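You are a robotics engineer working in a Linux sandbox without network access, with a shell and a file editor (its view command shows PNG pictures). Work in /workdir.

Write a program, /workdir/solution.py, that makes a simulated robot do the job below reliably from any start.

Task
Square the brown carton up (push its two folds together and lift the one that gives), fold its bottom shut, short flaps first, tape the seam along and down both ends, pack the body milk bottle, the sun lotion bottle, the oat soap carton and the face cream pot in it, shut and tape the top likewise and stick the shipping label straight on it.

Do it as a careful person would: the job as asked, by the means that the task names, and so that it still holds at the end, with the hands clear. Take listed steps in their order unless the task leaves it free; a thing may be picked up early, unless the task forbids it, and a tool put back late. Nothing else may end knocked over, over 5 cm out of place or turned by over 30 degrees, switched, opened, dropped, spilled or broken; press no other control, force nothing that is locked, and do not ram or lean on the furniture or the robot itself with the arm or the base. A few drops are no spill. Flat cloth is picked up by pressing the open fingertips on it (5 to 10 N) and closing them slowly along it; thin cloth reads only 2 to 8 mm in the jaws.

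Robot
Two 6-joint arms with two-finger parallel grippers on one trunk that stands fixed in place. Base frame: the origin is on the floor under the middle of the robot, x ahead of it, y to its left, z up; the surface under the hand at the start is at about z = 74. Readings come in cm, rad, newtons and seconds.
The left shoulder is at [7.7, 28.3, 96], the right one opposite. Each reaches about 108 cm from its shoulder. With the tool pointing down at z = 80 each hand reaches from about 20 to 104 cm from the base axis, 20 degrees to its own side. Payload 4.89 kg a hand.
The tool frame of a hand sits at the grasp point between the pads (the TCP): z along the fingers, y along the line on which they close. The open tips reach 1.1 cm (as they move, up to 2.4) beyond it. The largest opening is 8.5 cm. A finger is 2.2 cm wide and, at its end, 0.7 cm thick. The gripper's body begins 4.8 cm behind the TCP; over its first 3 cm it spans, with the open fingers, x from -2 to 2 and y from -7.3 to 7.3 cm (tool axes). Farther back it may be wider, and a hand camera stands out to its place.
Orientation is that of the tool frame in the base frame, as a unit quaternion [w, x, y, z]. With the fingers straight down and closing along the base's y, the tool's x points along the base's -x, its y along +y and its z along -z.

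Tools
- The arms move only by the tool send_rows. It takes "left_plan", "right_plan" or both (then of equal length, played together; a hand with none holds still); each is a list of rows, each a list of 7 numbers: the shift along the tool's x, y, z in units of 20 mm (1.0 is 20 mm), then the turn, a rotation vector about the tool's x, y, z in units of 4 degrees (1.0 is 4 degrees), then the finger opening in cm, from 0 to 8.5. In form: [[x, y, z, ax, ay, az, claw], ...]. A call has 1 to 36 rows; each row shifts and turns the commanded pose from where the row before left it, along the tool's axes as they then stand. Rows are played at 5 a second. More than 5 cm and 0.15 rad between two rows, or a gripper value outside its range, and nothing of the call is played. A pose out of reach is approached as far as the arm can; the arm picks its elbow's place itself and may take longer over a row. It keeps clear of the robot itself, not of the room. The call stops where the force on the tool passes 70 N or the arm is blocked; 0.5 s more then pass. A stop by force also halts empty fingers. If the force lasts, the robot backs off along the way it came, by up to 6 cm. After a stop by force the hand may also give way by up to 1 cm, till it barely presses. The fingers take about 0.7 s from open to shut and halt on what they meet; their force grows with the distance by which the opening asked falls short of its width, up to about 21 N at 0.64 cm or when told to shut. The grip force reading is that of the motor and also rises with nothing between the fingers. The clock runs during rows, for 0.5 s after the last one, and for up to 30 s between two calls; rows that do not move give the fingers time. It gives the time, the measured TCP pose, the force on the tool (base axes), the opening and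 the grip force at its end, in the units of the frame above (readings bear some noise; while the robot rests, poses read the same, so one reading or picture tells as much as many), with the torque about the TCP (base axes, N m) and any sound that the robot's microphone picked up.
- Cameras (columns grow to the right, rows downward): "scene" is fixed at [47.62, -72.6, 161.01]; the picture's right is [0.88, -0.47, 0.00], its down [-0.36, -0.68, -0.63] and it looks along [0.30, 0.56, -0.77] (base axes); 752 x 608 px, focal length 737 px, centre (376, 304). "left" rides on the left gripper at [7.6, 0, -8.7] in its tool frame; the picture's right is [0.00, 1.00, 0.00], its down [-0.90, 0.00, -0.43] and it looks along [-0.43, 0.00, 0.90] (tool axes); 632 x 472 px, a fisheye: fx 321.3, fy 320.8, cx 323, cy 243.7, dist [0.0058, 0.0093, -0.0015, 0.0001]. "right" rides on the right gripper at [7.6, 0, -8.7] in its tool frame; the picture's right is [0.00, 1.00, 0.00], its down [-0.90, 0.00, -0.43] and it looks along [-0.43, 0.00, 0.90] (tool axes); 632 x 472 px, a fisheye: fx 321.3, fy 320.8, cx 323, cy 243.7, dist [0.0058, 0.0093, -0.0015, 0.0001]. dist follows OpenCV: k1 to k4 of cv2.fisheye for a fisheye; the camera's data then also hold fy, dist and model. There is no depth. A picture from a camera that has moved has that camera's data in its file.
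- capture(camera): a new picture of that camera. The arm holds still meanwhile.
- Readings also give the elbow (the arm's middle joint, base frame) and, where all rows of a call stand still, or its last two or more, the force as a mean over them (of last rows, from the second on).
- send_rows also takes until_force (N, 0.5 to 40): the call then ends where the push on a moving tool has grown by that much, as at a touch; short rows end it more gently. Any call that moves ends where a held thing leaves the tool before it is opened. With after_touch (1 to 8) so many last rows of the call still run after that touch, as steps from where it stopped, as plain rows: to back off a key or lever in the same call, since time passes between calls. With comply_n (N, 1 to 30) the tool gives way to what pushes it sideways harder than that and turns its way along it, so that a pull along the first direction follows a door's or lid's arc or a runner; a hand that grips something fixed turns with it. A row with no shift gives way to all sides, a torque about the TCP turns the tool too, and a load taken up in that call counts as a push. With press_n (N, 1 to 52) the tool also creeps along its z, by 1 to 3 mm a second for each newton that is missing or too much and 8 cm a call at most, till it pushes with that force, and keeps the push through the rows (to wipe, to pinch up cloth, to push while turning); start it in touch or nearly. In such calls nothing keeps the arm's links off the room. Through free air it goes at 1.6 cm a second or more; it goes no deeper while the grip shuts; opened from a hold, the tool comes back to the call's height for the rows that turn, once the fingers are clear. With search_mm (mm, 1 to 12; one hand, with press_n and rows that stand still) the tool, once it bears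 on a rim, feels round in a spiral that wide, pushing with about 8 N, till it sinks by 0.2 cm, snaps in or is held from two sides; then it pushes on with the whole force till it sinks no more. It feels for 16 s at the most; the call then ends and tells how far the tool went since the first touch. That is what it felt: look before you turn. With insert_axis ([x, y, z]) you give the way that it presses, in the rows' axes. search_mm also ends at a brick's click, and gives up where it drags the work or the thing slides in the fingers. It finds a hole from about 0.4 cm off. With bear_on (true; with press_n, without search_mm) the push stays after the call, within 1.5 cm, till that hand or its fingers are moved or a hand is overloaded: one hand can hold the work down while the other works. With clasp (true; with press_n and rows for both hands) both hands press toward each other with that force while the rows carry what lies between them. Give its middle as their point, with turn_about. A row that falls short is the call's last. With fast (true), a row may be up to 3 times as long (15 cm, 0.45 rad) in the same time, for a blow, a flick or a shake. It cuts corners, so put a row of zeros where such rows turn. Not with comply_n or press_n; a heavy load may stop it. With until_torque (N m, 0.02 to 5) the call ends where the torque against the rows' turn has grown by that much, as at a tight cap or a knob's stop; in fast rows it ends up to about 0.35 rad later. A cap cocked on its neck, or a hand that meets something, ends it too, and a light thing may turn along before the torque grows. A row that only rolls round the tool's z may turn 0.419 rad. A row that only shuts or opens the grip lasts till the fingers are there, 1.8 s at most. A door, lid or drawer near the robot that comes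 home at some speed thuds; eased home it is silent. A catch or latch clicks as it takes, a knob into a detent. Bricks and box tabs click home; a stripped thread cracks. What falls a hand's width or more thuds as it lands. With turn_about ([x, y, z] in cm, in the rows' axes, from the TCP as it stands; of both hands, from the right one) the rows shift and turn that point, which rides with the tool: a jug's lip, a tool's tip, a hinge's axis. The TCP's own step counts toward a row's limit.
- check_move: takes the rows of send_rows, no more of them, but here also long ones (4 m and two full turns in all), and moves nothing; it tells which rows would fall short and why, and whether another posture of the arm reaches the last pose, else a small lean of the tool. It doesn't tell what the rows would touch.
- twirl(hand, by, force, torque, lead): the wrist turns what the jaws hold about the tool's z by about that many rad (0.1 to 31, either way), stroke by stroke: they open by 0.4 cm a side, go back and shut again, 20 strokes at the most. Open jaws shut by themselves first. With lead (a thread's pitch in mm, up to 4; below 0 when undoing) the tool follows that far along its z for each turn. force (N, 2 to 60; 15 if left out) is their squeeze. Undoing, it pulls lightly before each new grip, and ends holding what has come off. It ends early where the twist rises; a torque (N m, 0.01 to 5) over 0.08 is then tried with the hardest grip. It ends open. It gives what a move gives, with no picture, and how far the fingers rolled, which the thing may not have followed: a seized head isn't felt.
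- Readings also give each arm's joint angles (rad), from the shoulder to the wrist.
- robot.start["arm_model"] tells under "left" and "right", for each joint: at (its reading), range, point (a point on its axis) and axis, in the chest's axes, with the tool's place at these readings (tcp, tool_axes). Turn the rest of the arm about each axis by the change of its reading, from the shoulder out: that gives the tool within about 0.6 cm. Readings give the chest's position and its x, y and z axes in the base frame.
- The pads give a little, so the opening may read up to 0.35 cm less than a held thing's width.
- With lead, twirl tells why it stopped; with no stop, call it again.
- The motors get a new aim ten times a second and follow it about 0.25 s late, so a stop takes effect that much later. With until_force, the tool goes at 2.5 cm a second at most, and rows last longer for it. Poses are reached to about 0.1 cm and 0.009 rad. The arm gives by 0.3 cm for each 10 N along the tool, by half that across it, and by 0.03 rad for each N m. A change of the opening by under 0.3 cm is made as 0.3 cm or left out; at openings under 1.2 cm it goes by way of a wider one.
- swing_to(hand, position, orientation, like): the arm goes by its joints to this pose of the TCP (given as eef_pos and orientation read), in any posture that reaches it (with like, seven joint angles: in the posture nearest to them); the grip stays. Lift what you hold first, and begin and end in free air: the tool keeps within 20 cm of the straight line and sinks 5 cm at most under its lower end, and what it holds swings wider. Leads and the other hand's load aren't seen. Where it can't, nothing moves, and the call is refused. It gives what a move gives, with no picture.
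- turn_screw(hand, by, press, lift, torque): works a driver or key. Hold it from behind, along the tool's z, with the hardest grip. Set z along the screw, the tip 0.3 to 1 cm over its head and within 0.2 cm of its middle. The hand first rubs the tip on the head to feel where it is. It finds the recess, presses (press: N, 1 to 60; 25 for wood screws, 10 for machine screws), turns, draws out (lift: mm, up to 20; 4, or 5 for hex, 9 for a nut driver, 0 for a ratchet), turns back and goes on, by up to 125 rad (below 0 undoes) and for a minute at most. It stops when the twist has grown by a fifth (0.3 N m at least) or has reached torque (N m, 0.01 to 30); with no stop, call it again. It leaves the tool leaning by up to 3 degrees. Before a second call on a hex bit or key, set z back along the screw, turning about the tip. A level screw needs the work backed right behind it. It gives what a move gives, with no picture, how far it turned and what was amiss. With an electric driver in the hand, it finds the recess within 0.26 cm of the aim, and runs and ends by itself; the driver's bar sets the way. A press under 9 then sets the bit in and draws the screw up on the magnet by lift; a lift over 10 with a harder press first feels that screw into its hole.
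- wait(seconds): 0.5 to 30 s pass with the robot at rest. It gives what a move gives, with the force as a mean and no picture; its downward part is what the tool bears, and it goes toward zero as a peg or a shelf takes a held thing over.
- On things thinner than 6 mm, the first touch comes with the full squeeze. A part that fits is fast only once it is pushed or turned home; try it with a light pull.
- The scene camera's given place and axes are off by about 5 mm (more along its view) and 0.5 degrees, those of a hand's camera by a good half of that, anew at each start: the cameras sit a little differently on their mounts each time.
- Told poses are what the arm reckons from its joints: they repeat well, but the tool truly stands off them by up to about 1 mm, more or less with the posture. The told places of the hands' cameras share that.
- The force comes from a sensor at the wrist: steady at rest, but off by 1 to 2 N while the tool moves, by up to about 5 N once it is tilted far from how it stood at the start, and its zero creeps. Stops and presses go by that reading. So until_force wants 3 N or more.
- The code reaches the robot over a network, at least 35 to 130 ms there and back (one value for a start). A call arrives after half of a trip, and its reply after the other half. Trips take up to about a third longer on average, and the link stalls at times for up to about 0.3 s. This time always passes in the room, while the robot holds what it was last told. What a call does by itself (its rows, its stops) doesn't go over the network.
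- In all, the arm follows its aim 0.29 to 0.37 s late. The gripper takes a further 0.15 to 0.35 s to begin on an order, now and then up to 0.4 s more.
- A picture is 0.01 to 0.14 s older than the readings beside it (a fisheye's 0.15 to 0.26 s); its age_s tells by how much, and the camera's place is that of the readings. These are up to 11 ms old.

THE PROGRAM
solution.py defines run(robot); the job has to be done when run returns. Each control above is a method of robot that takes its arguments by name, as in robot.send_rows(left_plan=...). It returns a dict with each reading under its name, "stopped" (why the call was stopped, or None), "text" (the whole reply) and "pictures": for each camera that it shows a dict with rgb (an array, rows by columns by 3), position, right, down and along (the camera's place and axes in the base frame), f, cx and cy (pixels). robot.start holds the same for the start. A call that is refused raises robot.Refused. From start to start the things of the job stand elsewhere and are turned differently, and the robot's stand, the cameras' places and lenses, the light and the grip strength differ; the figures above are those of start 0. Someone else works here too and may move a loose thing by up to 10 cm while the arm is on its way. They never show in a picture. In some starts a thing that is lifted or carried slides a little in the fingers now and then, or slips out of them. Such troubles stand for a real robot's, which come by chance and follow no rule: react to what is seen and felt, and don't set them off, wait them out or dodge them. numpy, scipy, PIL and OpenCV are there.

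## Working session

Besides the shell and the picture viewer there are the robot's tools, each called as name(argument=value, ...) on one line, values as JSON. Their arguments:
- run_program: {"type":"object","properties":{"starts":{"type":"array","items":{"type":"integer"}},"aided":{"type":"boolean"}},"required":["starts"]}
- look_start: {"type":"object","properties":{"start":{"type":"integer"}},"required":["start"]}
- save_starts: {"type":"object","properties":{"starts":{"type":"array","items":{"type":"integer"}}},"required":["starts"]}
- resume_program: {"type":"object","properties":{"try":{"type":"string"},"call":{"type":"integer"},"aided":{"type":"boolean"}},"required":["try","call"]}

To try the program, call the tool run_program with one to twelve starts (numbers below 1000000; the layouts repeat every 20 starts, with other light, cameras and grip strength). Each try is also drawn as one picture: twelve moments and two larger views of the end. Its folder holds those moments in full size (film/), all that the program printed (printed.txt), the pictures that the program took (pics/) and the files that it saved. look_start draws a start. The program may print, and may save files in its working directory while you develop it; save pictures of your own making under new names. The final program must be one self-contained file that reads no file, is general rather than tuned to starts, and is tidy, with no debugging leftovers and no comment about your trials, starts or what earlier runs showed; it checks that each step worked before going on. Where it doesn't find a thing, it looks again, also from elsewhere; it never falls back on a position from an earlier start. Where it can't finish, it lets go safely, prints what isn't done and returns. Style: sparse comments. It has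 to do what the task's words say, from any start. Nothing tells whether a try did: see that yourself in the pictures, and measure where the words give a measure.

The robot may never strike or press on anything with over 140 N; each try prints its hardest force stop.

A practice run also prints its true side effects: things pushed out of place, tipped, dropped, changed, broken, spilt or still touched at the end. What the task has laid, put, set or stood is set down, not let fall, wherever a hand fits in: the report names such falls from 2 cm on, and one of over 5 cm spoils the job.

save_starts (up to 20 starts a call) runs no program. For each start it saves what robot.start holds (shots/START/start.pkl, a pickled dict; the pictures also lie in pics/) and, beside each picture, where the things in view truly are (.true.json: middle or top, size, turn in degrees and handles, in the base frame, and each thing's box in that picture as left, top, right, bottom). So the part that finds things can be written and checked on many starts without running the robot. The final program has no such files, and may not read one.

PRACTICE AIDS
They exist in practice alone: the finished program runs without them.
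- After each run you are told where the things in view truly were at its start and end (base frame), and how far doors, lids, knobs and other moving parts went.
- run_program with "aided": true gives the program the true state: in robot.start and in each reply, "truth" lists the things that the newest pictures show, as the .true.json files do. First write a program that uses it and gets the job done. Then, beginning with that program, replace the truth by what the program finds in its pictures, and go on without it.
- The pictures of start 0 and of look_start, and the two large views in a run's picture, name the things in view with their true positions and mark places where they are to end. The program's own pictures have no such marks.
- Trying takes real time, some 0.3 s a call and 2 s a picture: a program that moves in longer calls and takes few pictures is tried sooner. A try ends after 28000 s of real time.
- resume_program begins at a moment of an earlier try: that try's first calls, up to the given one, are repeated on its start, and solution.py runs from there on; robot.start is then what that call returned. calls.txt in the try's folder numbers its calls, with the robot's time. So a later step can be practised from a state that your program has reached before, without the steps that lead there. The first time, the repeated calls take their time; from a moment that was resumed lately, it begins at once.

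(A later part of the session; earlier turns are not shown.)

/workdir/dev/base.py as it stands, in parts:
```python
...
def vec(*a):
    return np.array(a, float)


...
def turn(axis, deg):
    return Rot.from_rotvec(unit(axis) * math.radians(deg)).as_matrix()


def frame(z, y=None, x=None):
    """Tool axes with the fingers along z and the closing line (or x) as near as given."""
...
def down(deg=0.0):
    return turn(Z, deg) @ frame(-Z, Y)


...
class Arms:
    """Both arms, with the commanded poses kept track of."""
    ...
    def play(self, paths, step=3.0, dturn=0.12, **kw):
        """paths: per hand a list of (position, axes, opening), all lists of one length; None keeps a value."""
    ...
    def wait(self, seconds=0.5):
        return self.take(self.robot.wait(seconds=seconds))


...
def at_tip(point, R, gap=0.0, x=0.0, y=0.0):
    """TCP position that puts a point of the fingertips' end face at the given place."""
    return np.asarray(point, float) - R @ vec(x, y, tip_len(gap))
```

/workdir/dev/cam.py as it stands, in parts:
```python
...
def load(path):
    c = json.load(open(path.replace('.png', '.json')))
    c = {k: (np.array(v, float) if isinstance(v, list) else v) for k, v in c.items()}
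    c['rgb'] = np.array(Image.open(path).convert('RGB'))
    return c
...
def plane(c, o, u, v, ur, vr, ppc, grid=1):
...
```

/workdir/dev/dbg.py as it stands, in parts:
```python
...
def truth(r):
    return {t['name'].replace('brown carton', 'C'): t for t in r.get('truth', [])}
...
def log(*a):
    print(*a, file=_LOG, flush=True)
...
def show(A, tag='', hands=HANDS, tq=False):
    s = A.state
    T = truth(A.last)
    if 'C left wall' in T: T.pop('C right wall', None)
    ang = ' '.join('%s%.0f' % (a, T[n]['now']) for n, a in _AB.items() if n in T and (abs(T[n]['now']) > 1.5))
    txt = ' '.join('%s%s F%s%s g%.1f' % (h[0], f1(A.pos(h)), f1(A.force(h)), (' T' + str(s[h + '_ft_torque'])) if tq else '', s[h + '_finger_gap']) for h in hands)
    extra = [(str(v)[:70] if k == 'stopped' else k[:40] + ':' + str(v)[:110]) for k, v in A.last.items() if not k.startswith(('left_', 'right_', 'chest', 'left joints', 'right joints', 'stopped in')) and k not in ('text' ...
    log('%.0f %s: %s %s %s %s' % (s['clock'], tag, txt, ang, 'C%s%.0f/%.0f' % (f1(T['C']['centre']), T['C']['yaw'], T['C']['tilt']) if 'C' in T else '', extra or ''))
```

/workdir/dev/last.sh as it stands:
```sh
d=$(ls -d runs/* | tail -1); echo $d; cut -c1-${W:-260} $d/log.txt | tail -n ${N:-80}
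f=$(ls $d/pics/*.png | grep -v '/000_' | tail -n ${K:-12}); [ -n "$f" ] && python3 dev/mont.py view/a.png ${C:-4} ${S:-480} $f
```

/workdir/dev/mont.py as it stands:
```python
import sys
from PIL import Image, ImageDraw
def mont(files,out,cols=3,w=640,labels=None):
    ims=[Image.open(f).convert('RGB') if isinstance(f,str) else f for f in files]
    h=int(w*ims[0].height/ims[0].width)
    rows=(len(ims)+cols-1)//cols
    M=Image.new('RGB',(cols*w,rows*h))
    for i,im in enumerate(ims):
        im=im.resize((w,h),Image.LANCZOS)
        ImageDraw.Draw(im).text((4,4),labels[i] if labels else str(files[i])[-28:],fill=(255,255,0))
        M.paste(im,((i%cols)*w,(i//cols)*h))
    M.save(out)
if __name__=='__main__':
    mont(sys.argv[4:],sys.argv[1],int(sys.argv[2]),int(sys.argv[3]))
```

View /workdir/view/a.png

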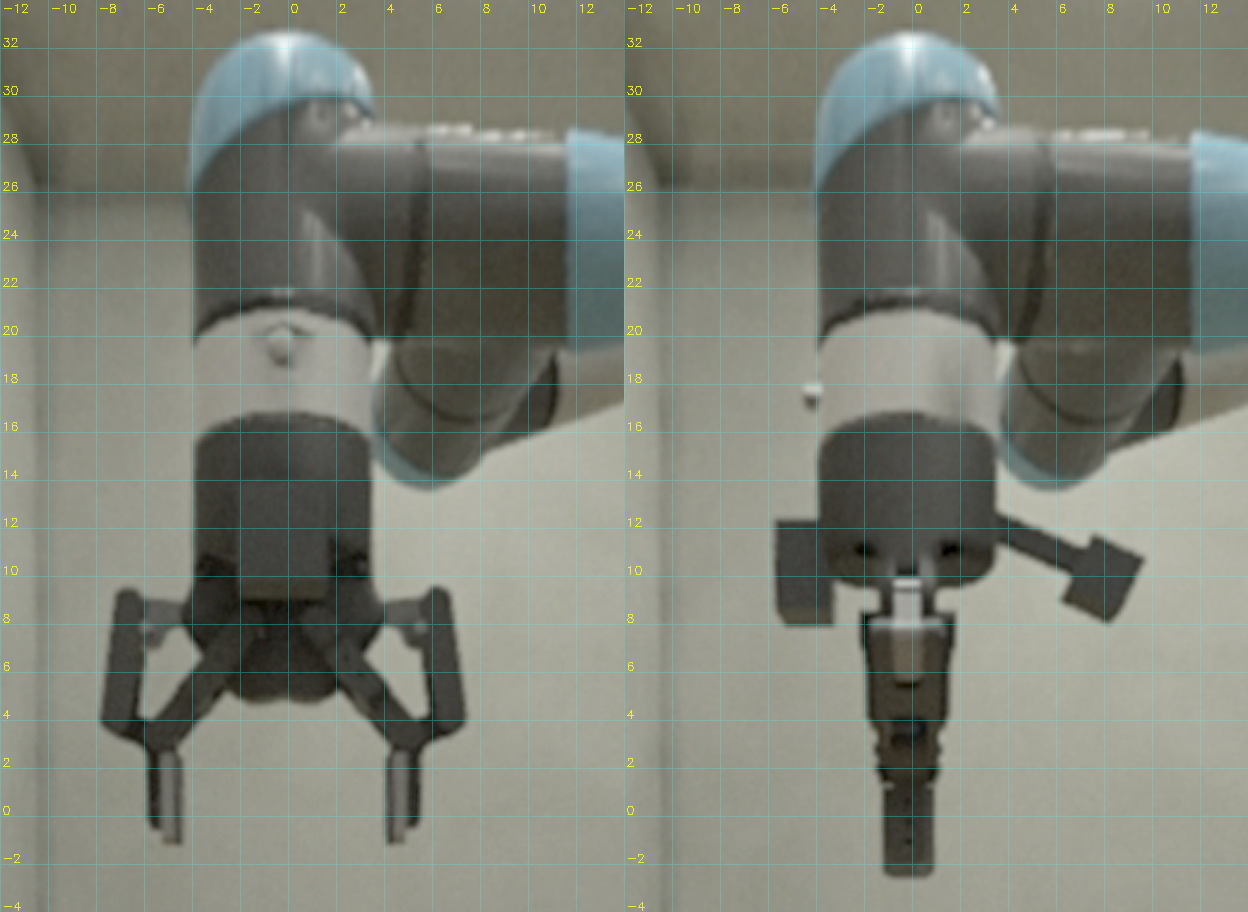

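```bash
cd /workdir; cat > dev/t3.py <<'E'
def run(robot):
    A = Arms(robot)
    G = 5.0
    RL = down(-90)
    RR = down(90)
    yl, yr, x0 = 17.2, -19.8, 54.8
    pl = at_tip(vec(x0, yl + 1.0, 74.15), RL, G, x=-1.1)
    pr = at_tip(vec(x0, yr - 1.0, 74.15), RR, G, x=-1.1)
    A.play({'left': [(pl + 15*Z, RL, G), (pl,)], 'right': [(pr + 15*Z, RR, G), (pr,)]}, step=3); show(A, 'down')
    def pose(th, squeeze):
        t = math.radians(th)
        tl = max(0, (th - 50) * 0.75)
        R = turn(X, -tl) @ RL
        hz = 0.15 + 2.2 * math.sin(math.radians(tl))
        yy = yl + 0.3 - (max(0, hz - 0.3) / math.tan(t) if th > 50 else 0) - squeeze
        L = (at_tip(vec(x0, yy, 74 + hz), R, G, x=-1.1), R, G)
        tr = max(0, th - 88)
        R = turn(X, -tr) @ RR
        c = vec(x0, yl - 22 - 15 * math.cos(t) - 0.3 + squeeze, 74.2 + 15 * math.sin(t) - 0.57 - min(1.0, th / 90))
        return L, (at_tip(c, R, G, x=-1.1), R, G)
    def to(ths, sq):
        P = [pose(t, s) for t, s in zip(ths, sq)]
        A.play({'left': [p[0] for p in P], 'right': [p[1] for p in P]}, step=1.0)
    to([2], [0.7]); show(A, 'push')
    for th, sq in ((5, .7), (10, .6), (15, .5), (20, .4), (30, .3), (40, .2), (50, .2), (60, .2), (70, .2), (80, .2), (90, .2)):
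        to([th], [sq]); show(A, 'arc %d' % th)
    to([80, 70, 60, 50], [0] * 4); show(A, 'back'); A.wait(3); show(A)
    robot.capture(camera='scene')
    for th in (70, 80, 90, 100, 110, 120):
        to([th], [.2]); show(A, 'arc %d' % th)
    robot.capture(camera='scene')
    A.wait(2); show(A)
    to([110, 100, 90, 80, 70, 60], [0] * 6); show(A, 'back'); A.wait(3); show(A); A.wait(10); show(A)
    robot.capture(camera='scene')
E
cat dev/base.py dev/dbg.py dev/t3.py > solution.py
```

```text
(no output)
```

run_program(starts=[8], aided=true)

```text
start 8: the program ran to its end; ended at 59 s after 28 calls; force stops 3, the hardest at 95 N; side effects: none; picture: runs/006_start8/film.png
truly, at the start (base frame, cm): brown carton middle [54.8, 6.2, 74.2], turned -90.0 degrees; body milk bottle middle [70.2, 44.4, 75.7], turned -35.0 degrees; brown carton inside top [50.3, 6.2, 81.8], turned -90.0 degrees; sun lotion bottle middle [77.1, 39.6, 75.7], turned -35.0 degrees; oat soap carton middle [62.2, 32.8, 75.9], turned -35.0 degrees; face cream pot middle [69.1, 28.0, 76.4], turned -35.0 degrees; shipping label middle [56.3, -44.0, 81.5], turned -90.0 degrees; brown carton back wall middle [54.8, -8.8, 75.1], turned to 178.0 degrees (shut 90.0, open 0.0); brown carton right wall middle [54.8, -12.3, 74.4], turned to 2.0 degrees (shut 90.0, open 0.0); brown carton back top flap middle [63.7, -8.8, 75.1], turned to 0.0 degrees (shut 90.0, open 0.0); brown carton back bottom flap middle [45.9, -8.8, 75.1], turned to 0.0 degrees (shut 90.0, open 0.0); brown carton right top flap middle [63.3, -12.3, 74.4], turned to -0.0 degrees (shut 90.0, open 0.0); brown carton right bottom flap middle [46.3, -12.3, 74.4], turned to -0.0 degrees (shut 90.0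, open 0.0); yellow kit tray middle [69.9, 36.6, 74.9], turned -35.0 degrees; red tape gun middle [56.8, -29.5, 76.9], turned 0.0 degrees; brown carton front top flap middle [63.7, 6.2, 74.2], turned to 0.0 degrees (shut 90.0, open 0.0)
truly, at the end (base frame, cm): brown carton middle [54.8, 5.9, 74.2], turned -90.0 degrees; body milk bottle middle [70.4, 44.8, 75.7], turned -35.0 degrees; brown carton inside top [50.4, 5.9, 81.8], turned -90.0 degrees; sun lotion bottle middle [77.3, 40.0, 75.7], turned -35.0 degrees; oat soap carton middle [62.3, 33.4, 75.9], turned -35.0 degrees; face cream pot middle [69.2, 28.5, 76.4], turned -35.0 degrees; shipping label middle [56.3, -44.0, 81.5], turned -90.0 degrees; brown carton left wall middle [54.8, 15.3, 81.7], turned to 76.1 degrees (shut 90.0, open 0.0); brown carton right wall middle [54.8, -7.1, 81.6], turned to 76.1 degrees (shut 90.0, open 0.0); brown carton left top flap middle [63.3, 15.3, 81.7], turned to 0.0 degrees (shut 90.0, open 0.0); brown carton left bottom flap middle [46.3, 15.3, 81.7], turned to 0.0 degrees (shut 90.0, open 0.0); brown carton right bottom flap middle [46.3, -7.1, 81.6], turned to -0.0 degrees (shut 90.0, open 0.0); brown carton right top flap middle [63.3, -7.1, 81.6], turned to -0.0 degrees (shut 90.0, open 0.0); brown carton front top flap middle [63.7, 5.9, 74.2], turned to 0.1 degrees (shut 90.0, open 0.0); brown carton front bottom flap middle [45.9, 5.9, 74.2], turned to 0.0 degrees (shut 90.0, open 0.0); brown carton back wall middle [54.8, 2.3, 89.1], turned to 103.9 degrees (shut 90.0, open 0.0)
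truly, parts that move: brown carton back wall turns from 90 (shut) to 0 (open) degrees: 178 at the start, 51.1 to 178 on the way, 103.9 at the end; brown carton right wall turns from 90 (shut) to 0 (open) degrees: 2 at the start, 2 to 128.9 on the way, 76.1 at the end; brown carton back top flap turns from 90 (shut) to 0 (open) degrees: 0 at the start, 0 to 0 on the way, 0 at the end; brown carton back bottom flap turns from 90 (shut) to 0 (open) degrees: 0 at the start, 0 to 0 on the way, 0 at the end; brown carton right top flap turns from 90 (shut) to 0 (open) degrees: -0 at the start, -0 to -0 on the way, -0 at the end; brown carton right bottom flap turns from 90 (shut) to 0 (open) degrees: -0 at the start, -0 to -0 on the way, -0 at the end; brown carton front top flap turns from 90 (shut) to 0 (open) degrees: 0 at the start, 0 to 0.1 on the way, 0.1 at the end; brown carton left wall turns from 90 (shut) to 0 (open) degrees: 2 at the start, 2 to 128.9 on the way, 76.1 at the end
```

```bash
cd /workdir; C=3 S=560 bash dev/last.sh
```

```text
runs/006_start8
5 down: l(54.9 19.3 76.2) F(0.1 0.4 1.4) g5.0 r(54.9 -21.9 76.3) F(-0.1 0.4 0.5) g5.0 W2 C(54.8 6.2 74.2)-90/0 
6 push: l(54.8 18.3 76.2) F(0.3 12.4 1.8) g5.0 r(54.8 -20.8 76.2) F(-0.6 -12.3 1.0) g5.0 W2 C(54.8 6.2 74.2)-90/0 
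7 arc 5: l(54.8 18.3 76.2) F(0.4 13.1 1.7) g5.0 r(54.8 -20.8 76.9) F(0.0 -13.5 -0.9) g5.0 W2 C(54.8 6.2 74.4)-90/1 
8 arc 10: l(54.8 18.4 76.2) F(0.5 12.6 1.7) g5.0 r(54.8 -20.7 78.2) F(0.0 -13.3 -0.2) g5.0 W2 C(54.8 6.3 74.7)-90/3 
9 arc 15: l(54.8 18.4 76.2) F(0.6 11.7 1.4) g5.0 r(54.8 -20.5 79.5) F(-0.1 -12.7 0.1) g5.0 W2 C(54.8 6.4 75.1)-90/5 
10 arc 20: l(54.8 18.6 76.2) F(0.4 13.0 1.8) g5.0 r(54.8 -20.3 80.6) F(0.1 -15.1 1.0) g5.0 W2 C(54.8 6.5 75.5)-90/7 
12 arc 30: l(54.8 18.9 76.2) F(1.0 20.2 1.5) g5.0 r(54.9 -19.6 83.0) F(-0.2 -23.0 3.6) g5.0 W2 C(54.8 7.0 76.2)-90/11 
13 arc 40: l(54.8 19.4 76.2) F(1.2 32.9 1.6) g5.0 r(54.9 -18.6 85.2) F(-0.1 -37.9 8.5) g5.0 W2 C(54.8 7.6 76.8)-90/14 
15 arc 50: l(54.8 19.9 76.1) F(0.3 50.7 2.6) g5.0 r(55.0 -17.4 87.3) F(-0.4 -58.1 17.6) g5.1 W2 C(54.9 8.3 77.4)-90/17 
16 arc 60: l(54.8 20.4 76.2) F(-0.9 4.9 1.8) g5.0 r(55.0 -16.7 88.0) F(0.2 -5.2 0.3) g5.0 W2 C(54.9 8.8 77.7)-90/19 ['stopped in row 3 (right hand): the force on the tool passed its limit ', 'stops so far:1, the hardest at 83 N']
17 arc 70: l(54.9 21.1 76.2) F(-1.2 5.8 2.7) g5.0 r(55.2 -15.7 89.3) F(0.4 -5.4 0.8) g4.9 W2 C(55.0 9.5 78.1)-89/20 ['stopped in row 5 (right hand): the force on the tool passed its limit ', 'stops so far:2, the hardest at 95 N']
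19 arc 80: l(54.9 21.9 76.2) F(-0.4 3.2 0.5) g5.0 r(55.3 -14.7 90.3) F(0.2 -4.6 0.9) g4.9 W2 C(55.0 10.2 78.6)-89/22 ['stopped in row 6 (right hand): the force on the tool passed its limit ', 'stops so far:3, the hardest at 95 N']
22 arc 90: l(54.9 19.2 76.5) F(0.2 2.4 -2.6) g5.0 r(54.8 -6.0 89.8) F(0.2 -1.9 0.8) g4.9 W94 C(54.9 6.2 74.8)-90/3 ['stops so far:3, the hardest at 95 N']
25 back: l(54.9 18.4 76.2) F(0.3 0.7 0.1) g5.0 r(54.8 -15.8 86.6) F(-0.2 -0.3 0.1) g4.9 W50 C(54.8 6.1 74.2)-90/0 ['stops so far:3, the hardest at 95 N']
28 : l(54.9 18.4 76.2) F(0.2 0.6 -0.0) g5.0 r(54.8 -15.8 86.6) F(-0.0 -0.7 0.1) g4.9 W50 C(54.8 6.1 74.2)-90/0 ['stops so far:3, the hardest at 95 N']
31 arc 70: l(54.9 18.7 76.5) F(0.2 1.4 -0.8) g5.0 r(54.8 -11.1 89.1) F(0.1 -1.4 0.1) g4.9 W74 C(54.8 5.9 74.6)-90/1 ['stops so far:3, the hardest at 95 N']
32 arc 80: l(54.9 18.9 76.5) F(0.5 0.9 -1.5) g5.0 r(54.8 -8.6 89.7) F(0.0 -1.7 0.2) g4.9 W84 C(54.8 5.9 74.7)-90/2 ['stops so far:3, the hardest at 95 N']
33 arc 90: l(54.9 19.2 76.5) F(0.3 1.3 -0.7) g5.0 r(54.9 -5.9 89.8) F(-0.1 -1.9 -0.2) g4.9 W95 C(54.9 6.1 74.8)-90/3 ['stops so far:3, the hardest at 95 N']
35 arc 100: l(54.9 19.6 76.5) F(0.2 2.5 -2.2) g5.0 r(54.8 -2.9 89.8) F(-0.3 -2.3 0.2) g4.9 W105 C(54.8 6.3 75.0)-90/3 ['stops so far:3, the hardest at 95 N']
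36 arc 110: l(54.9 19.9 76.4) F(0.3 3.0 -1.8) g5.0 r(54.8 -0.0 89.2) F(-0.6 -1.8 0.4) g4.9 W116 C(54.8 6.6 75.1)-90/4 ['stops so far:3, the hardest at 95 N']
38 arc 120: l(55.0 20.6 76.9) F(-1.7 -0.5 19.2) g5.0 r(54.8 2.5 88.2) F(0.0 -8.3 0.1) g4.9 W129 C(54.8 6.7 75.6)-90/7 ['stops so far:3, the hardest at 95 N']
40 : l(55.0 20.6 76.9) F(-1.2 0.6 18.6) g5.0 r(54.8 2.6 88.2) F(0.2 -7.9 0.3) g4.9 W129 C(54.8 6.7 75.6)-90/7 ['stops so far:3, the hardest at 95 N']
45 back: l(54.9 18.6 76.4) F(0.0 0.2 0.1) g5.0 r(54.8 -13.6 88.0) F(-0.2 0.1 -0.2) g4.9 W76 C(54.8 5.9 74.2)-90/0 ['stops so far:3, the hardest at 95 N']
49 : l(54.9 18.6 76.4) F(-0.2 0.4 0.2) g5.0 r(54.8 -13.6 88.0) F(-0.1 0.2 -0.2) g4.9 W76 C(54.8 5.9 74.2)-90/0 ['stops so far:3, the hardest at 95 N']
59 : l(54.9 18.6 76.4) F(-0.2 0.4 0.2) g5.0 r(54.8 -13.6 88.0) F(-0.1 0.2 -0.2) g4.9 W76 C(54.8 5.9 74.2)-90/0 ['stops so far:3, the hardest at 95 N']
```

View /workdir/view/a.png

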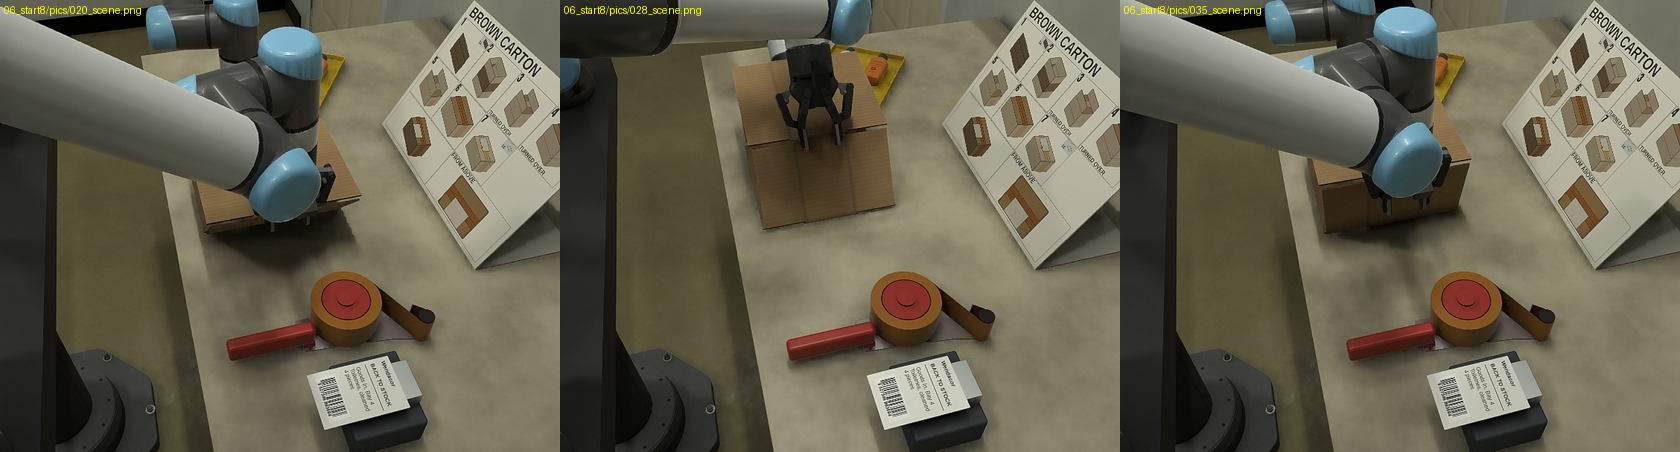

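```bash
cd /workdir; python3 - <<'E'
import sys; sys.path.insert(0,'dev')
from cam import *
import json
tiles=[]
for i in range(20):
    cs=[load(f'shots/{i}/pics/000_{c}.png') for c in ('scene','right','left')]
    ims=[plane(k,(0,0,74),(0,-1,0),(1,0,0),(-75,70),(25,120),3.2,grid=0).astype(float) for k in cs]
    val=[(m.sum(2)>130)[...,None]*w+1e-3 for m,w in zip(ims,(1,1,1))]
    im=(sum(m*v for m,v in zip(ims,val))/sum(val)).astype(np.uint8).copy()
    for x in range(30,120,10):
        y=int((120-x)*3.2); cv2.line(im,(0,y),(8,y),(0,255,255),1); cv2.line(im,(236,y),(244,y),(0,255,255),1); cv2.putText(im,str(x),(9,y+4),0,0.33,(255,255,0))
    cv2.putText(im,str(i),(400,20),0,0.7,(255,255,0))
    tiles.append(im)
Image.fromarray(np.vstack([np.hstack(tiles[r*4:r*4+4]) for r in range(5)])).save('view/a.png')
for i in range(20):
    for c in ['scene','left','right']:
        for t in json.load(open(f'shots/{i}/pics/000_{c}.true.json'))['things']:
            if t['name']=='leaflet': print(i,t)
E
```

```text
(no output)
```

View /workdir/view/a.png

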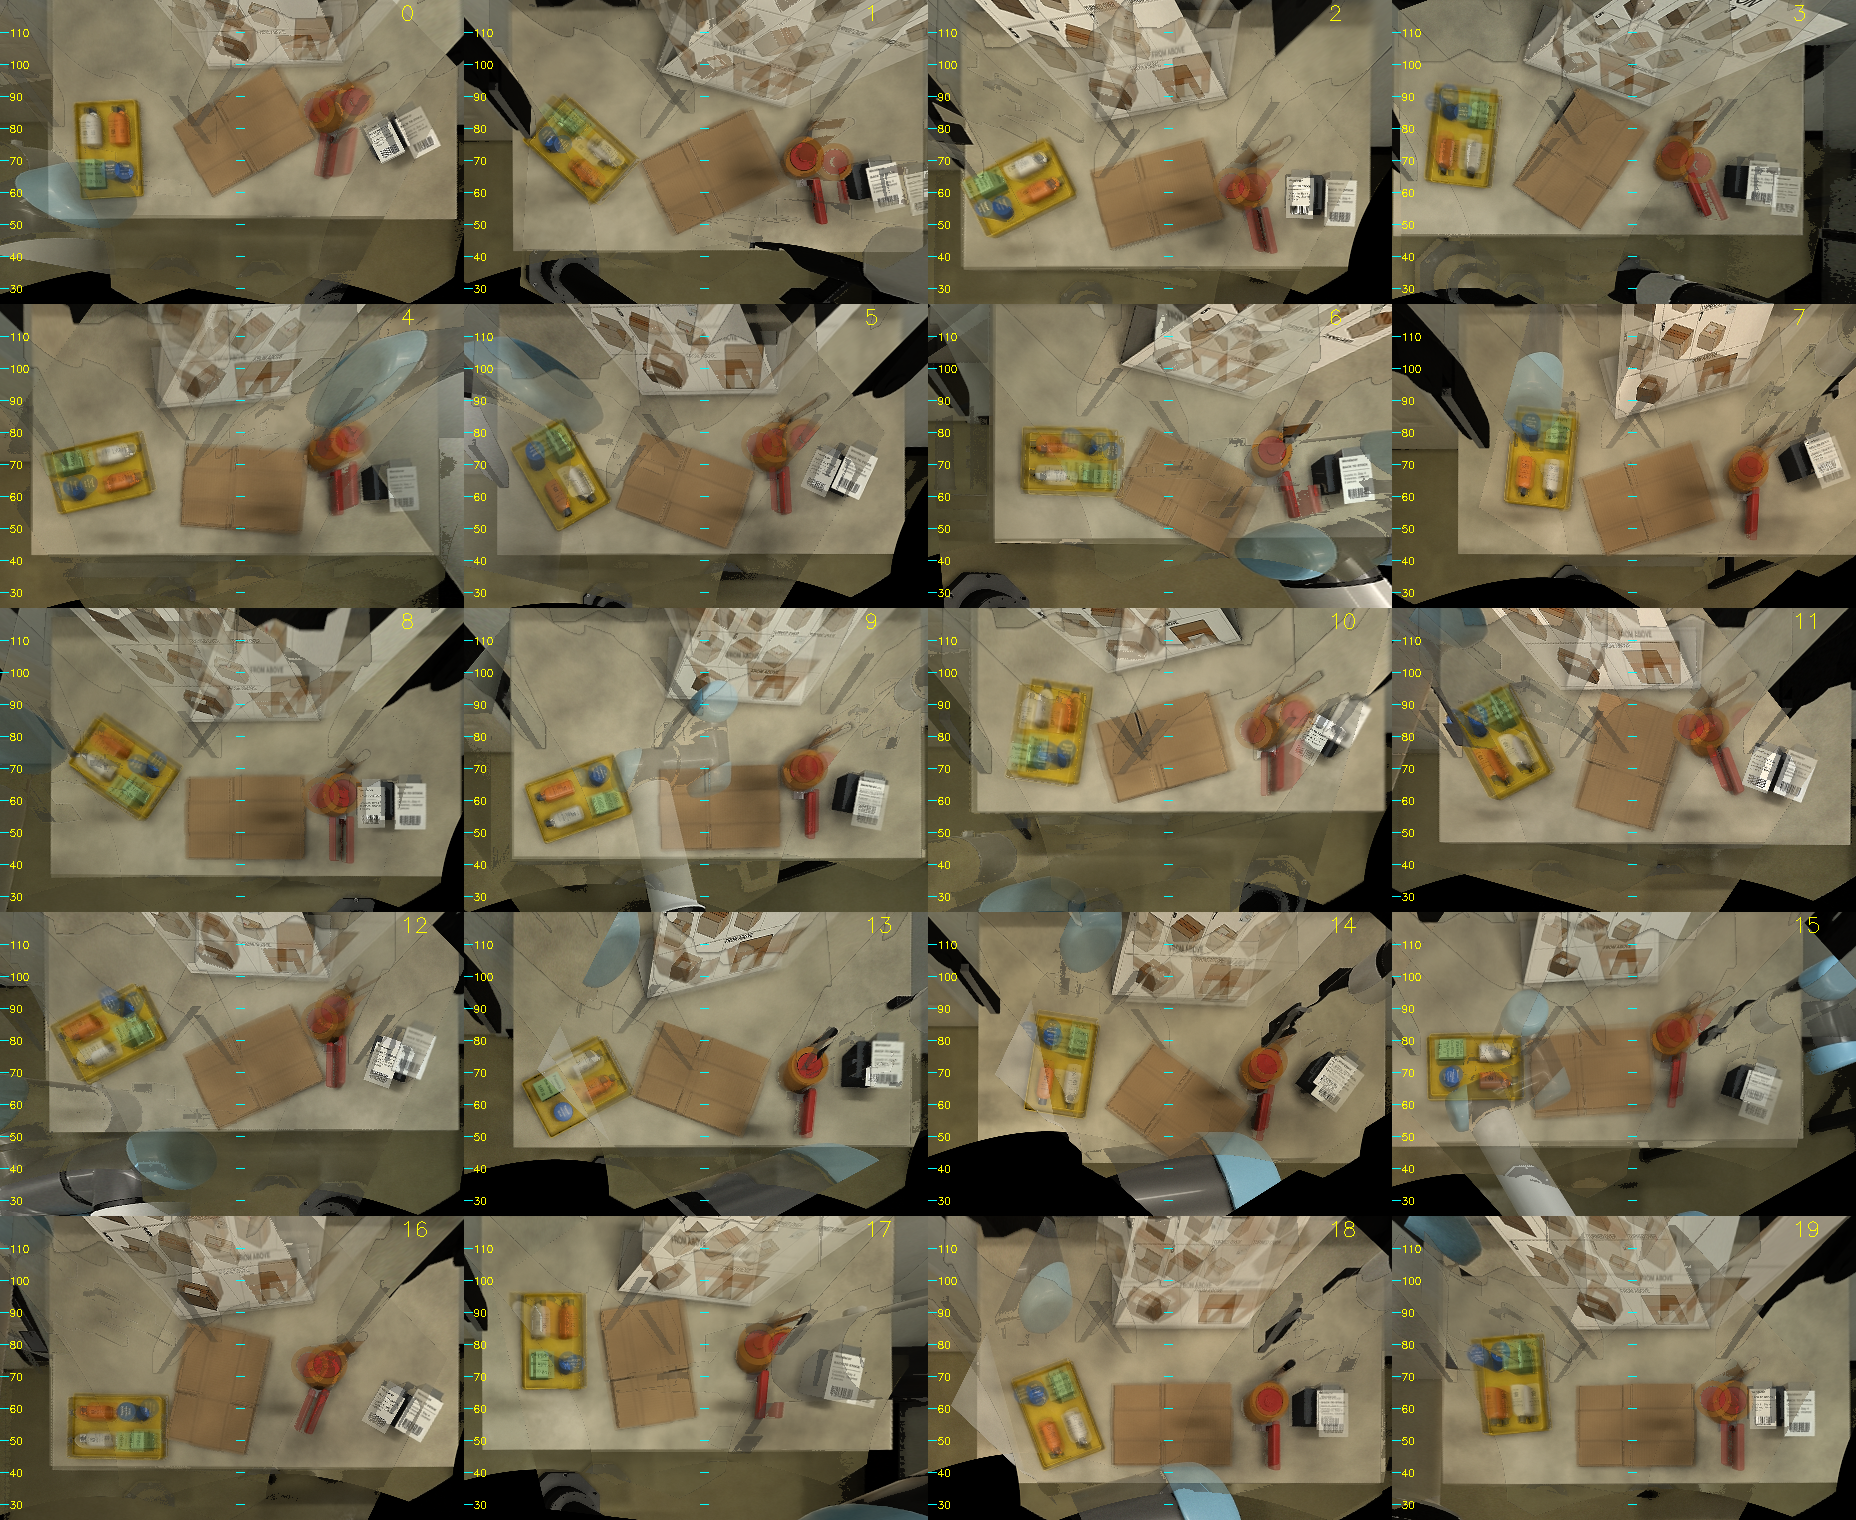

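```bash
cd /workdir; cat > dev/kin.py <<'E'
import pickle, math, numpy as np
from scipy.spatial.transform import Rotation as Rot
_S = pickle.load(open('/workdir/shots/0/start.pkl', 'rb'))
IDX = [0, 1, 3, 4, 5, 6]
def rod(a, t):
    K = np.array([[0, -a[2], a[1]], [a[2], 0, -a[0]], [-a[1], a[0], 0]])
    return np.eye(3) + math.sin(t) * K + (1 - math.cos(t)) * K @ K
class Arm:
    def __init__(s, h):
        m = _S['arm_model'][h]
        s.h = h
        s.q0 = np.array(m['at'])[IDX]; s.lim = np.array(m['range'])[IDX]
        s.P = np.array(m['point'])[IDX] + [0, 0, 96]; s.A = np.array(m['axis'])[IDX]
        s.A /= np.linalg.norm(s.A, axis=1)[:, None]
        s.p = np.array(m['tcp']) + [0, 0, 96]; s.R = Rot.from_matrix(np.array(m['tool_axes']).T).as_matrix()
    def fk(s, q):
        R = np.eye(3); t = np.zeros(3); P = []; A = []
        for i in range(6):
            P.append(R @ s.P[i] + t); A.append(R @ s.A[i])
            M = rod(s.A[i], q[i] - s.q0[i])
            t = t + R @ (s.P[i] - M @ s.P[i]); R = R @ M
        return R @ s.p + t, R @ s.R, np.array(P), np.array(A)
    def ik(s, q, p, R, it=12):
        q = q.copy()
        for _ in range(it):
            a, B, P, A = s.fk(q)
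            e = np.r_[p - a, 20 * Rot.from_matrix(R @ B.T).as_rotvec()]
            if np.abs(e).max() < 0.01: break
            J = np.vstack([np.cross(A, a - P).T, 20 * A.T])
            q += np.clip(J.T @ np.linalg.solve(J @ J.T + 0.3 * np.eye(6), e), -0.4, 0.4)
        return q, np.abs(e).max()
    def follow(s, q, p1, R1, n=None):
        p0, R0, _, _ = s.fk(q)
        w = Rot.from_matrix(R0.T @ R1).as_rotvec()
        n = n or max(1, int(max(np.linalg.norm(p1 - p0) / 5, np.linalg.norm(w) / 0.2)) + 1)
        out = []
        for k in range(1, n + 1):
            q, e = s.ik(q, p0 + (p1 - p0) * k / n, R0 @ Rot.from_rotvec(w * k / n).as_matrix())
            out.append((q, e))
        return out
    def spheres(s, q, gap=0.0):
        p, R, P, A = s.fk(q)
        S = []
        def cap(a, b, r, name):
            n = max(2, int(np.linalg.norm(b - a) / (0.7 * r)) + 1)
            for t in np.linspace(0, 1, n): S.append((*(a + (b - a) * t), r, name))
        inw = P[1] - P[0]; inw[2] = 0; inw /= np.linalg.norm(inw)
        cap(P[0] - [0, 0, 16], P[0] + [0, 0, 2], 6.2, 0); cap(P[0], P[1] + inw * 2, 6.2, 0)
        cap(P[1], P[2] + inw * 13.1, 5.5, 1); cap(P[2] + inw * 15, P[2], 6.0, 2)
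        cap(P[2], P[3], 4.3, 3); cap(P[3] - inw * 2, P[4], 4.1, 4)
        w3 = p - R[:, 2] * 24.2
        u = (w3 - P[4]) / np.linalg.norm(w3 - P[4])
        cap(P[4] - u * 2, w3, 4.1, 5)
        cap(w3 - R[:, 2] * 4, p - R[:, 2] * 12, 3.9, 6)
        T = lambda x, y, h: p + R @ np.array([x, y, -h])
        cap(T(-4.2, 0, 9.3), T(-4.2, 0, 11), 2.0, 7); cap(T(8.1, -0.7, 9.8), T(8.1, 0.7, 9.8), 2.0, 8); cap(T(4, 0, 12), T(7, 0, 10.5), 0.9, 8)
        cap(T(0, -1, 7), T(0, 1, 7), 2.3, 9)
        tl = np.interp(gap, [0, 2, 4, 6, 7.5, 8.5], [2.45, 2.42, 2.22, 1.87, 1.47, 1.12])
        for sg in (-1, 1):
            for x in (-0.6, 0.6): cap(T(x, sg * (gap / 2 + 0.4), 0.5 - tl), T(x, sg * (gap / 2 + 0.6), 3.8 - tl), 0.55, 10)
            cap(T(0, sg * (gap / 2 + 1.0), 4.6 - tl), T(0, sg * (gap / 2 + 2.1), 5.3 - tl), 1.3, 9)
            cap(T(0, sg * (gap / 2 + 2.1), 5.3 - tl), T(0, sg * (5.2 + gap * 0.08), 6.8 + gap * 0.24), 1.3, 9)
        return np.array(S)
NAMES = 'base upper elbow fore w1 w2 body box cam link finger gun'.split()
ARM = {h: Arm(h) for h in ('left', 'right')}
def dist(S, T):
    D = np.linalg.norm(S[:, None, :3] - T[None, :, :3], axis=2) - S[:, None, 3] - T[None, :, 3]
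    i, j = np.unravel_index(D.argmin(), D.shape)
    return D[i, j], NAMES[int(S[i, 4])], NAMES[int(T[j, 4])]
def self_dist(S):
    a = dist(S[S[:, 4] >= 6], S[S[:, 4] <= 3]); b = dist(S[(S[:, 4] >= 4) & (S[:, 4] <= 5)], S[S[:, 4] <= 1])
    return min(a, b)
def box_dist(S, c, R, half):
    L = np.abs((S[:, :3] - c) @ R) - half
    d = np.linalg.norm(np.maximum(L, 0), axis=1) + np.minimum(L.max(1), 0) - S[:, 3]
    i = d.argmin()
    return d[i], NAMES[int(S[i, 4])]
def margin(h, q):
    m = np.minimum(q - ARM[h].lim[:, 0], ARM[h].lim[:, 1] - q)
    return math.degrees(m.min()), int(m.argmin()) + 1
if __name__ == '__main__':
    s = pickle.load(open('/workdir/shots/5/start.pkl', 'rb'))
    for h in ARM:
        p, R, P, A = ARM[h].fk(np.array(s[h + '_joint angles'])[IDX]); print(p, s[h + '_eef_pos'], P[2], s[h + '_elbow'])
E
python3 dev/kin.py
cat > dev/k1.py <<'E'
import sys; sys.path.insert(0,'/workdir/dev')
from base import *
from kin import *
np.set_printoptions(precision=0, suppress=True)
def gun_axes(d, tau):
    a = -d*math.sin(math.radians(tau)) - Z*math.cos(math.radians(tau))
    b = -d*math.cos(math.radians(tau)) + Z*math.sin(math.radians(tau))
    return np.column_stack([a,b,np.cross(a,b)])
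def gun_spheres(o,G):
    S=[(*(o+G@vec(a,3.45,0)),1.6,11) for a in np.arange(-28,-16,2)]
    S+=[(*(o+G@vec(-10.55+3*math.cos(t),5.9+3*math.sin(t),0)),3.2,11) for t in np.arange(0,6.2,0.8)]
    S+=[(*(o+G@vec(a,0,c)),1.4,11) for a in (0,) for c in (-1.6,0,1.6)]+[(*(o+G@vec(-4,2,c)),2,11) for c in (-1.2,1.2)]
    return np.array(S)
for beta in (0,30):
  for psi in (0,20,35,50,65):
    res=[]
    for c in (vec(56,-3,0),vec(56,10,0),vec(73,-5,0),vec(68,15,0)):
      for top in (84.3,92):
        d=vec(-math.cos(math.radians(psi)),math.sin(math.radians(psi)),0); n=np.cross(d,Z)
        Tg=turn(Y,-beta)@down(0); tp=vec(-20.5,3.45,0)
        q=ARM['right'].follow(ARM['right'].q0,vec(55,-25,110),Tg)[-1][0]
        Rl=frame(-Z*math.cos(.7)-n*math.sin(.7),x=Z)
        ql=ARM['left'].follow(ARM['left'].q0,at_tip(c+Z*top+n*6,Rl),Rl)[-1][0]
        SL=ARM['left'].spheres(ql)
        for s,z,tau in [(-12.5,-5,-20),(-12.5,1,-20),(0,1,0),(8,1,30),(12.5,1,60),(12.5,-5,60),(14,-5,30)]:
            G=gun_axes(d,tau); o=c+d*s+Z*(top+z)
            q,e=ARM['right'].follow(q,o+G@tp,G@Tg)[-1]
            S=np.vstack([ARM['right'].spheres(q,2.2),gun_spheres(o,G)])
            res.append((e,margin('right',q),math.degrees(min(abs(q[4]),math.pi-abs(q[4]))),self_dist(S),dist(S,SL),(S[S[:,4]>=3][:,2]-S[S[:,4]>=3][:,3]).min()-74,margin('left',ql)))
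    f=lambda t:' '.join('%.0f'%v if isinstance(v,float) else str(v) for v in t)
    print(beta,psi,'err %.2f'%max(r[0] for r in res),'lim',f(min(r[1] for r in res)),'sing %.0f'%min(r[2] for r in res),'self',f(min(r[3] for r in res)),'other',f(min(r[4] for r in res)),'table %.0f'%min(r[5] for r in res),f(min(r[6] for r in res)))
E
python3 dev/k1.py
```

```text
[ 45.94384311  45.54675909 101.10398789] [45.94, 45.48, 101.13] [ -2.32889955  37.41978304 137.42419624] [-2.4, 37.37, 137.41]
[ 55.39443904  -8.9122033  101.14437942] [55.34, -8.93, 101.15] [ 15.57462668 -37.6093063  137.17871443] [15.61, -37.6, 137.2]
0 0 err 15.29 lim -25 6 sing 0 self 1 body fore other 2 gun finger table 2 43 3
0 20 err 0.01 lim -25 6 sing 15 self 1 body fore other 2 gun finger table 2 58 3
0 35 err 0.00 lim -25 6 sing 27 self 2 body fore other 2 cam upper table 2 37 3
0 50 err 0.01 lim -25 6 sing 41 self 2 body fore other -6 cam elbow table 2 -3 3
0 65 err 0.01 lim -25 6 sing 49 self 2 body fore other -5 body upper table 2 5 3
30 0 err 19.79 lim -127 3 sing 28 self -3 body upper other 2 gun finger table -18 43 3
30 20 err 0.01 lim 18 4 sing 28 self 4 body fore other 2 gun finger table 4 58 3
30 35 err 0.00 lim 9 6 sing 32 self 5 box fore other -1 cam upper table 4 37 3
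30 50 err 0.01 lim -4 6 sing 35 self 2 box fore other -8 w2 upper table 4 -3 3
30 65 err 0.01 lim -15 6 sing 23 self 1 box fore other -8 body elbow table 4 5 3
```

```bash
cd /workdir; cat > dev/t4.py <<'E'
TABLE = 74.0
def sind(a): return math.sin(math.radians(a))
def cosd(a): return math.cos(math.radians(a))

def both(A, poses, **kw):
    return A.play({'left': [p[0] for p in poses], 'right': [p[1] for p in poses]}, **kw)

def square(A, x0, yl):
    G = 5.0
    RL, RR = down(-90), down(90)
    def pose(th, squeeze, up=0.0):
        tl = max(0, (th - 50) * 0.75)
        R = turn(X, -tl) @ RL
        hz = 0.15 + 2.2 * sind(tl)
        yy = yl + 0.3 - (max(0, hz - 0.3) * cosd(th) / sind(th) if th > 50 else 0) - squeeze
        L = (at_tip(vec(x0, yy, TABLE + hz + up), R, G, x=-1.1), R, G)
        R = turn(X, -max(0, th - 88)) @ RR
        c = vec(x0, yl - 22 - 15 * cosd(th) - 0.3 + squeeze, TABLE + 0.2 + 15 * sind(th) - 0.57 - min(1.0, th / 90) + up)
        return L, (at_tip(c, R, G, x=-1.1), R, G)
    both(A, [pose(2, -0.8, 15), pose(2, -0.8)]); show(A, 'down')
    both(A, [pose(2, 1.3)], step=0.5); show(A, 'push')
    both(A, [pose(5, 1.3), pose(10, 1.2)], step=0.4); show(A, 'lift')
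    both(A, [pose(15, .9), pose(20, .6), pose(30, .4)], step=0.7); show(A, 'lift')
    both(A, [pose(t, .2) for t in range(40, 101, 10)], step=1.2); show(A, 'up')
    both(A, [pose(t, 0) for t in range(90, 39, -10)] + [pose(40, -1)], step=1.5); show(A, 'back')
    both(A, [pose(40, -1, 18)]); show(A, 'away')

def run(robot):
    A = Arms(robot)
    x0 = 54.8
    square(A, x0, 17.2)
    T = truth(A.last); th = T['C left wall']['now']; yc = T['C']['centre'][1]
    def hands(th, g, out=0.0, M=np.eye(3), c=None, pitch=30):
        w = vec(0, -cosd(th), sind(th))
        c = vec(x0, yc, TABLE + 0.2) + 7.5 * w if c is None else c
        R = M @ frame(X * cosd(pitch) - w * sind(pitch), x=-w)
        return [(c + M @ vec(-10.8, s * 11, 0) - R[:, 2] * out, R, g) for s in (1, -1)]
    P = hands(th, 5, 8)
    both(A, [[(p + 14 * Z, R, g) for p, R, g in P], P, hands(th, 5)]); show(A, 'at flaps', tq=True)
    robot.capture(camera='scene')
    both(A, [hands(th, 0)]); show(A, 'grip', tq=True)
    c = vec(x0, yc, 92)
    both(A, [hands(th, 0, c=c)], step=1.5); show(A, 'lift', tq=True)
    both(A, [hands(90, 0, c=c)], step=1.5); show(A, '90', tq=True)
    M = turn(Y, 90)
    both(A, [hands(90, 0, c=c, M=turn(Y, a)) for a in range(10, 91, 10)], step=1.5); show(A, 'up', tq=True)
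    robot.capture(camera='scene')
    for t in (110, 130, 145):
        both(A, [hands(t, 0, c=c, M=M)], step=1.5); show(A, 'bend', tq=True)
    robot.capture(camera='scene')
    for t in (120, 100, 90, 80, 90):
        both(A, [hands(t, 0, c=c, M=M)], step=1.5); show(A, 'bend', tq=True)
    c = vec(58, 0, TABLE + 12.65)
    both(A, [hands(90, 0, c=c + Z, M=M), hands(90, 0, c=c, M=M)], step=1.5); show(A, 'set', tq=True)
    both(A, [hands(90, 4, c=c, M=M)]); A.wait(); show(A, 'open', tq=True)
    both(A, [hands(90, 4, 6, c=c, M=M)]); show(A, 'out')
    robot.capture(camera='scene')
    log(truth(A.last))
E
cat dev/base.py dev/dbg.py dev/t4.py > solution.py; sed -i "s/'stopped in'))/'stopped in', 'stops so'))/" dev/dbg.py
```

```text
(no output)
```

run_program(starts=[8], aided=true)

```text
start 8: the program ran to its end; ended at 54 s after 28 calls; force stops 0; side effects: none; picture: runs/007_start8/film.png
truly, at the start (base frame, cm): brown carton middle [54.8, 6.2, 74.2], turned -90.0 degrees; body milk bottle middle [70.2, 44.4, 75.7], turned -35.0 degrees; brown carton inside top [50.3, 6.2, 81.8], turned -90.0 degrees; sun lotion bottle middle [77.1, 39.6, 75.7], turned -35.0 degrees; oat soap carton middle [62.2, 32.8, 75.9], turned -35.0 degrees; face cream pot middle [69.1, 28.0, 76.4], turned -35.0 degrees; shipping label middle [56.3, -44.0, 81.5], turned -90.0 degrees; brown carton back wall middle [54.8, -8.8, 75.1], turned to 178.0 degrees (shut 90.0, open 0.0); brown carton right wall middle [54.8, -12.3, 74.4], turned to 2.0 degrees (shut 90.0, open 0.0); brown carton back top flap middle [63.7, -8.8, 75.1], turned to 0.0 degrees (shut 90.0, open 0.0); brown carton back bottom flap middle [45.9, -8.8, 75.1], turned to 0.0 degrees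 (shut 90.0, open 0.0); brown carton right top flap middle [63.3, -12.3, 74.4], turned to -0.0 degrees (shut 90.0, open 0.0); brown carton right bottom flap middle [46.3, -12.3, 74.4], turned to -0.0 degrees (shut 90.0, open 0.0); yellow kit tray middle [69.9, 36.6, 74.9], turned -35.0 degrees; red tape gun middle [56.8, -29.5, 76.9], turned 0.0 degrees; brown carton front top flap middle [63.7, 6.2, 74.2], turned to 0.0 degrees (shut 90.0, open 0.0)
truly, at the end (base frame, cm): brown carton middle [55.0, 6.4, 74.2], turned -90.0 degrees; body milk bottle middle [70.2, 44.4, 75.7], turned -35.0 degrees; brown carton inside top [50.5, 6.4, 81.8], turned -90.0 degrees; sun lotion bottle middle [77.1, 39.6, 75.7], turned -35.0 degrees; oat soap carton middle [62.2, 32.8, 75.9], turned -35.0 degrees; face cream pot middle [69.1, 28.0, 76.4], turned -35.0 degrees; shipping label middle [56.3, -44.0, 81.5], turned -90.0 degrees; brown carton back top flap middle [63.8, -6.3, 82.7], turned to 0.0 degrees (shut 90.0, open 0.0); brown carton back wall middle [54.9, -6.3, 82.7], turned to 147.4 degrees (shut 90.0, open 0.0); brown carton left top flap middle [63.5, 11.1, 78.6], turned to 0.0 degrees (shut 90.0, open 0.0); brown carton right top flap middle [63.4, -11.1, 78.2], turned to -0.0 degrees (shut 90.0, open 0.0); brown carton left wall middle [55.0, 11.2, 78.6], turned to 32.6 degrees (shut 90.0, open 0.0); brown carton right wall middle [54.9, -11.1, 78.3], turned to 32.6 degrees (shut 90.0, open 0.0); brown carton back bottom flap middle [46.0, -6.2, 82.6], turned to 1.3 degrees (shut 90.0, open 0.0); brown carton left bottom flap middle [46.5, 11.2, 78.6], turned to 0.0 degrees (shut 90.0, open 0.0); brown carton right bottom flap middle [46.4, -11.0, 78.2], turned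 to -0.0 degrees (shut 90.0, open 0.0)
truly, parts that move: brown carton back wall turns from 90 (shut) to 0 (open) degrees: 178 at the start, 75.2 to 178 on the way, 147.4 at the end; brown carton right wall turns from 90 (shut) to 0 (open) degrees: 2 at the start, 2 to 104.8 on the way, 32.6 at the end; brown carton back top flap turns from 90 (shut) to 0 (open) degrees: 0 at the start, 0 to 0 on the way, 0 at the end; brown carton back bottom flap turns from 90 (shut) to 0 (open) degrees: 0 at the start, 0 to 1.3 on the way, 1.3 at the end; brown carton right top flap turns from 90 (shut) to 0 (open) degrees: -0 at the start, -0 to -0 on the way, -0 at the end; brown carton right bottom flap turns from 90 (shut) to 0 (open) degrees: -0 at the start, -0 to -0 on the way, -0 at the end; brown carton front top flap turns from 90 (shut) to 0 (open) degrees: 0 at the start, 0 to 0 on the way, 0 at the end; brown carton left wall turns from 90 (shut) to 0 (open) degrees: 2 at the start, 2 to 104.8 on the way, 32.6 at the end
```

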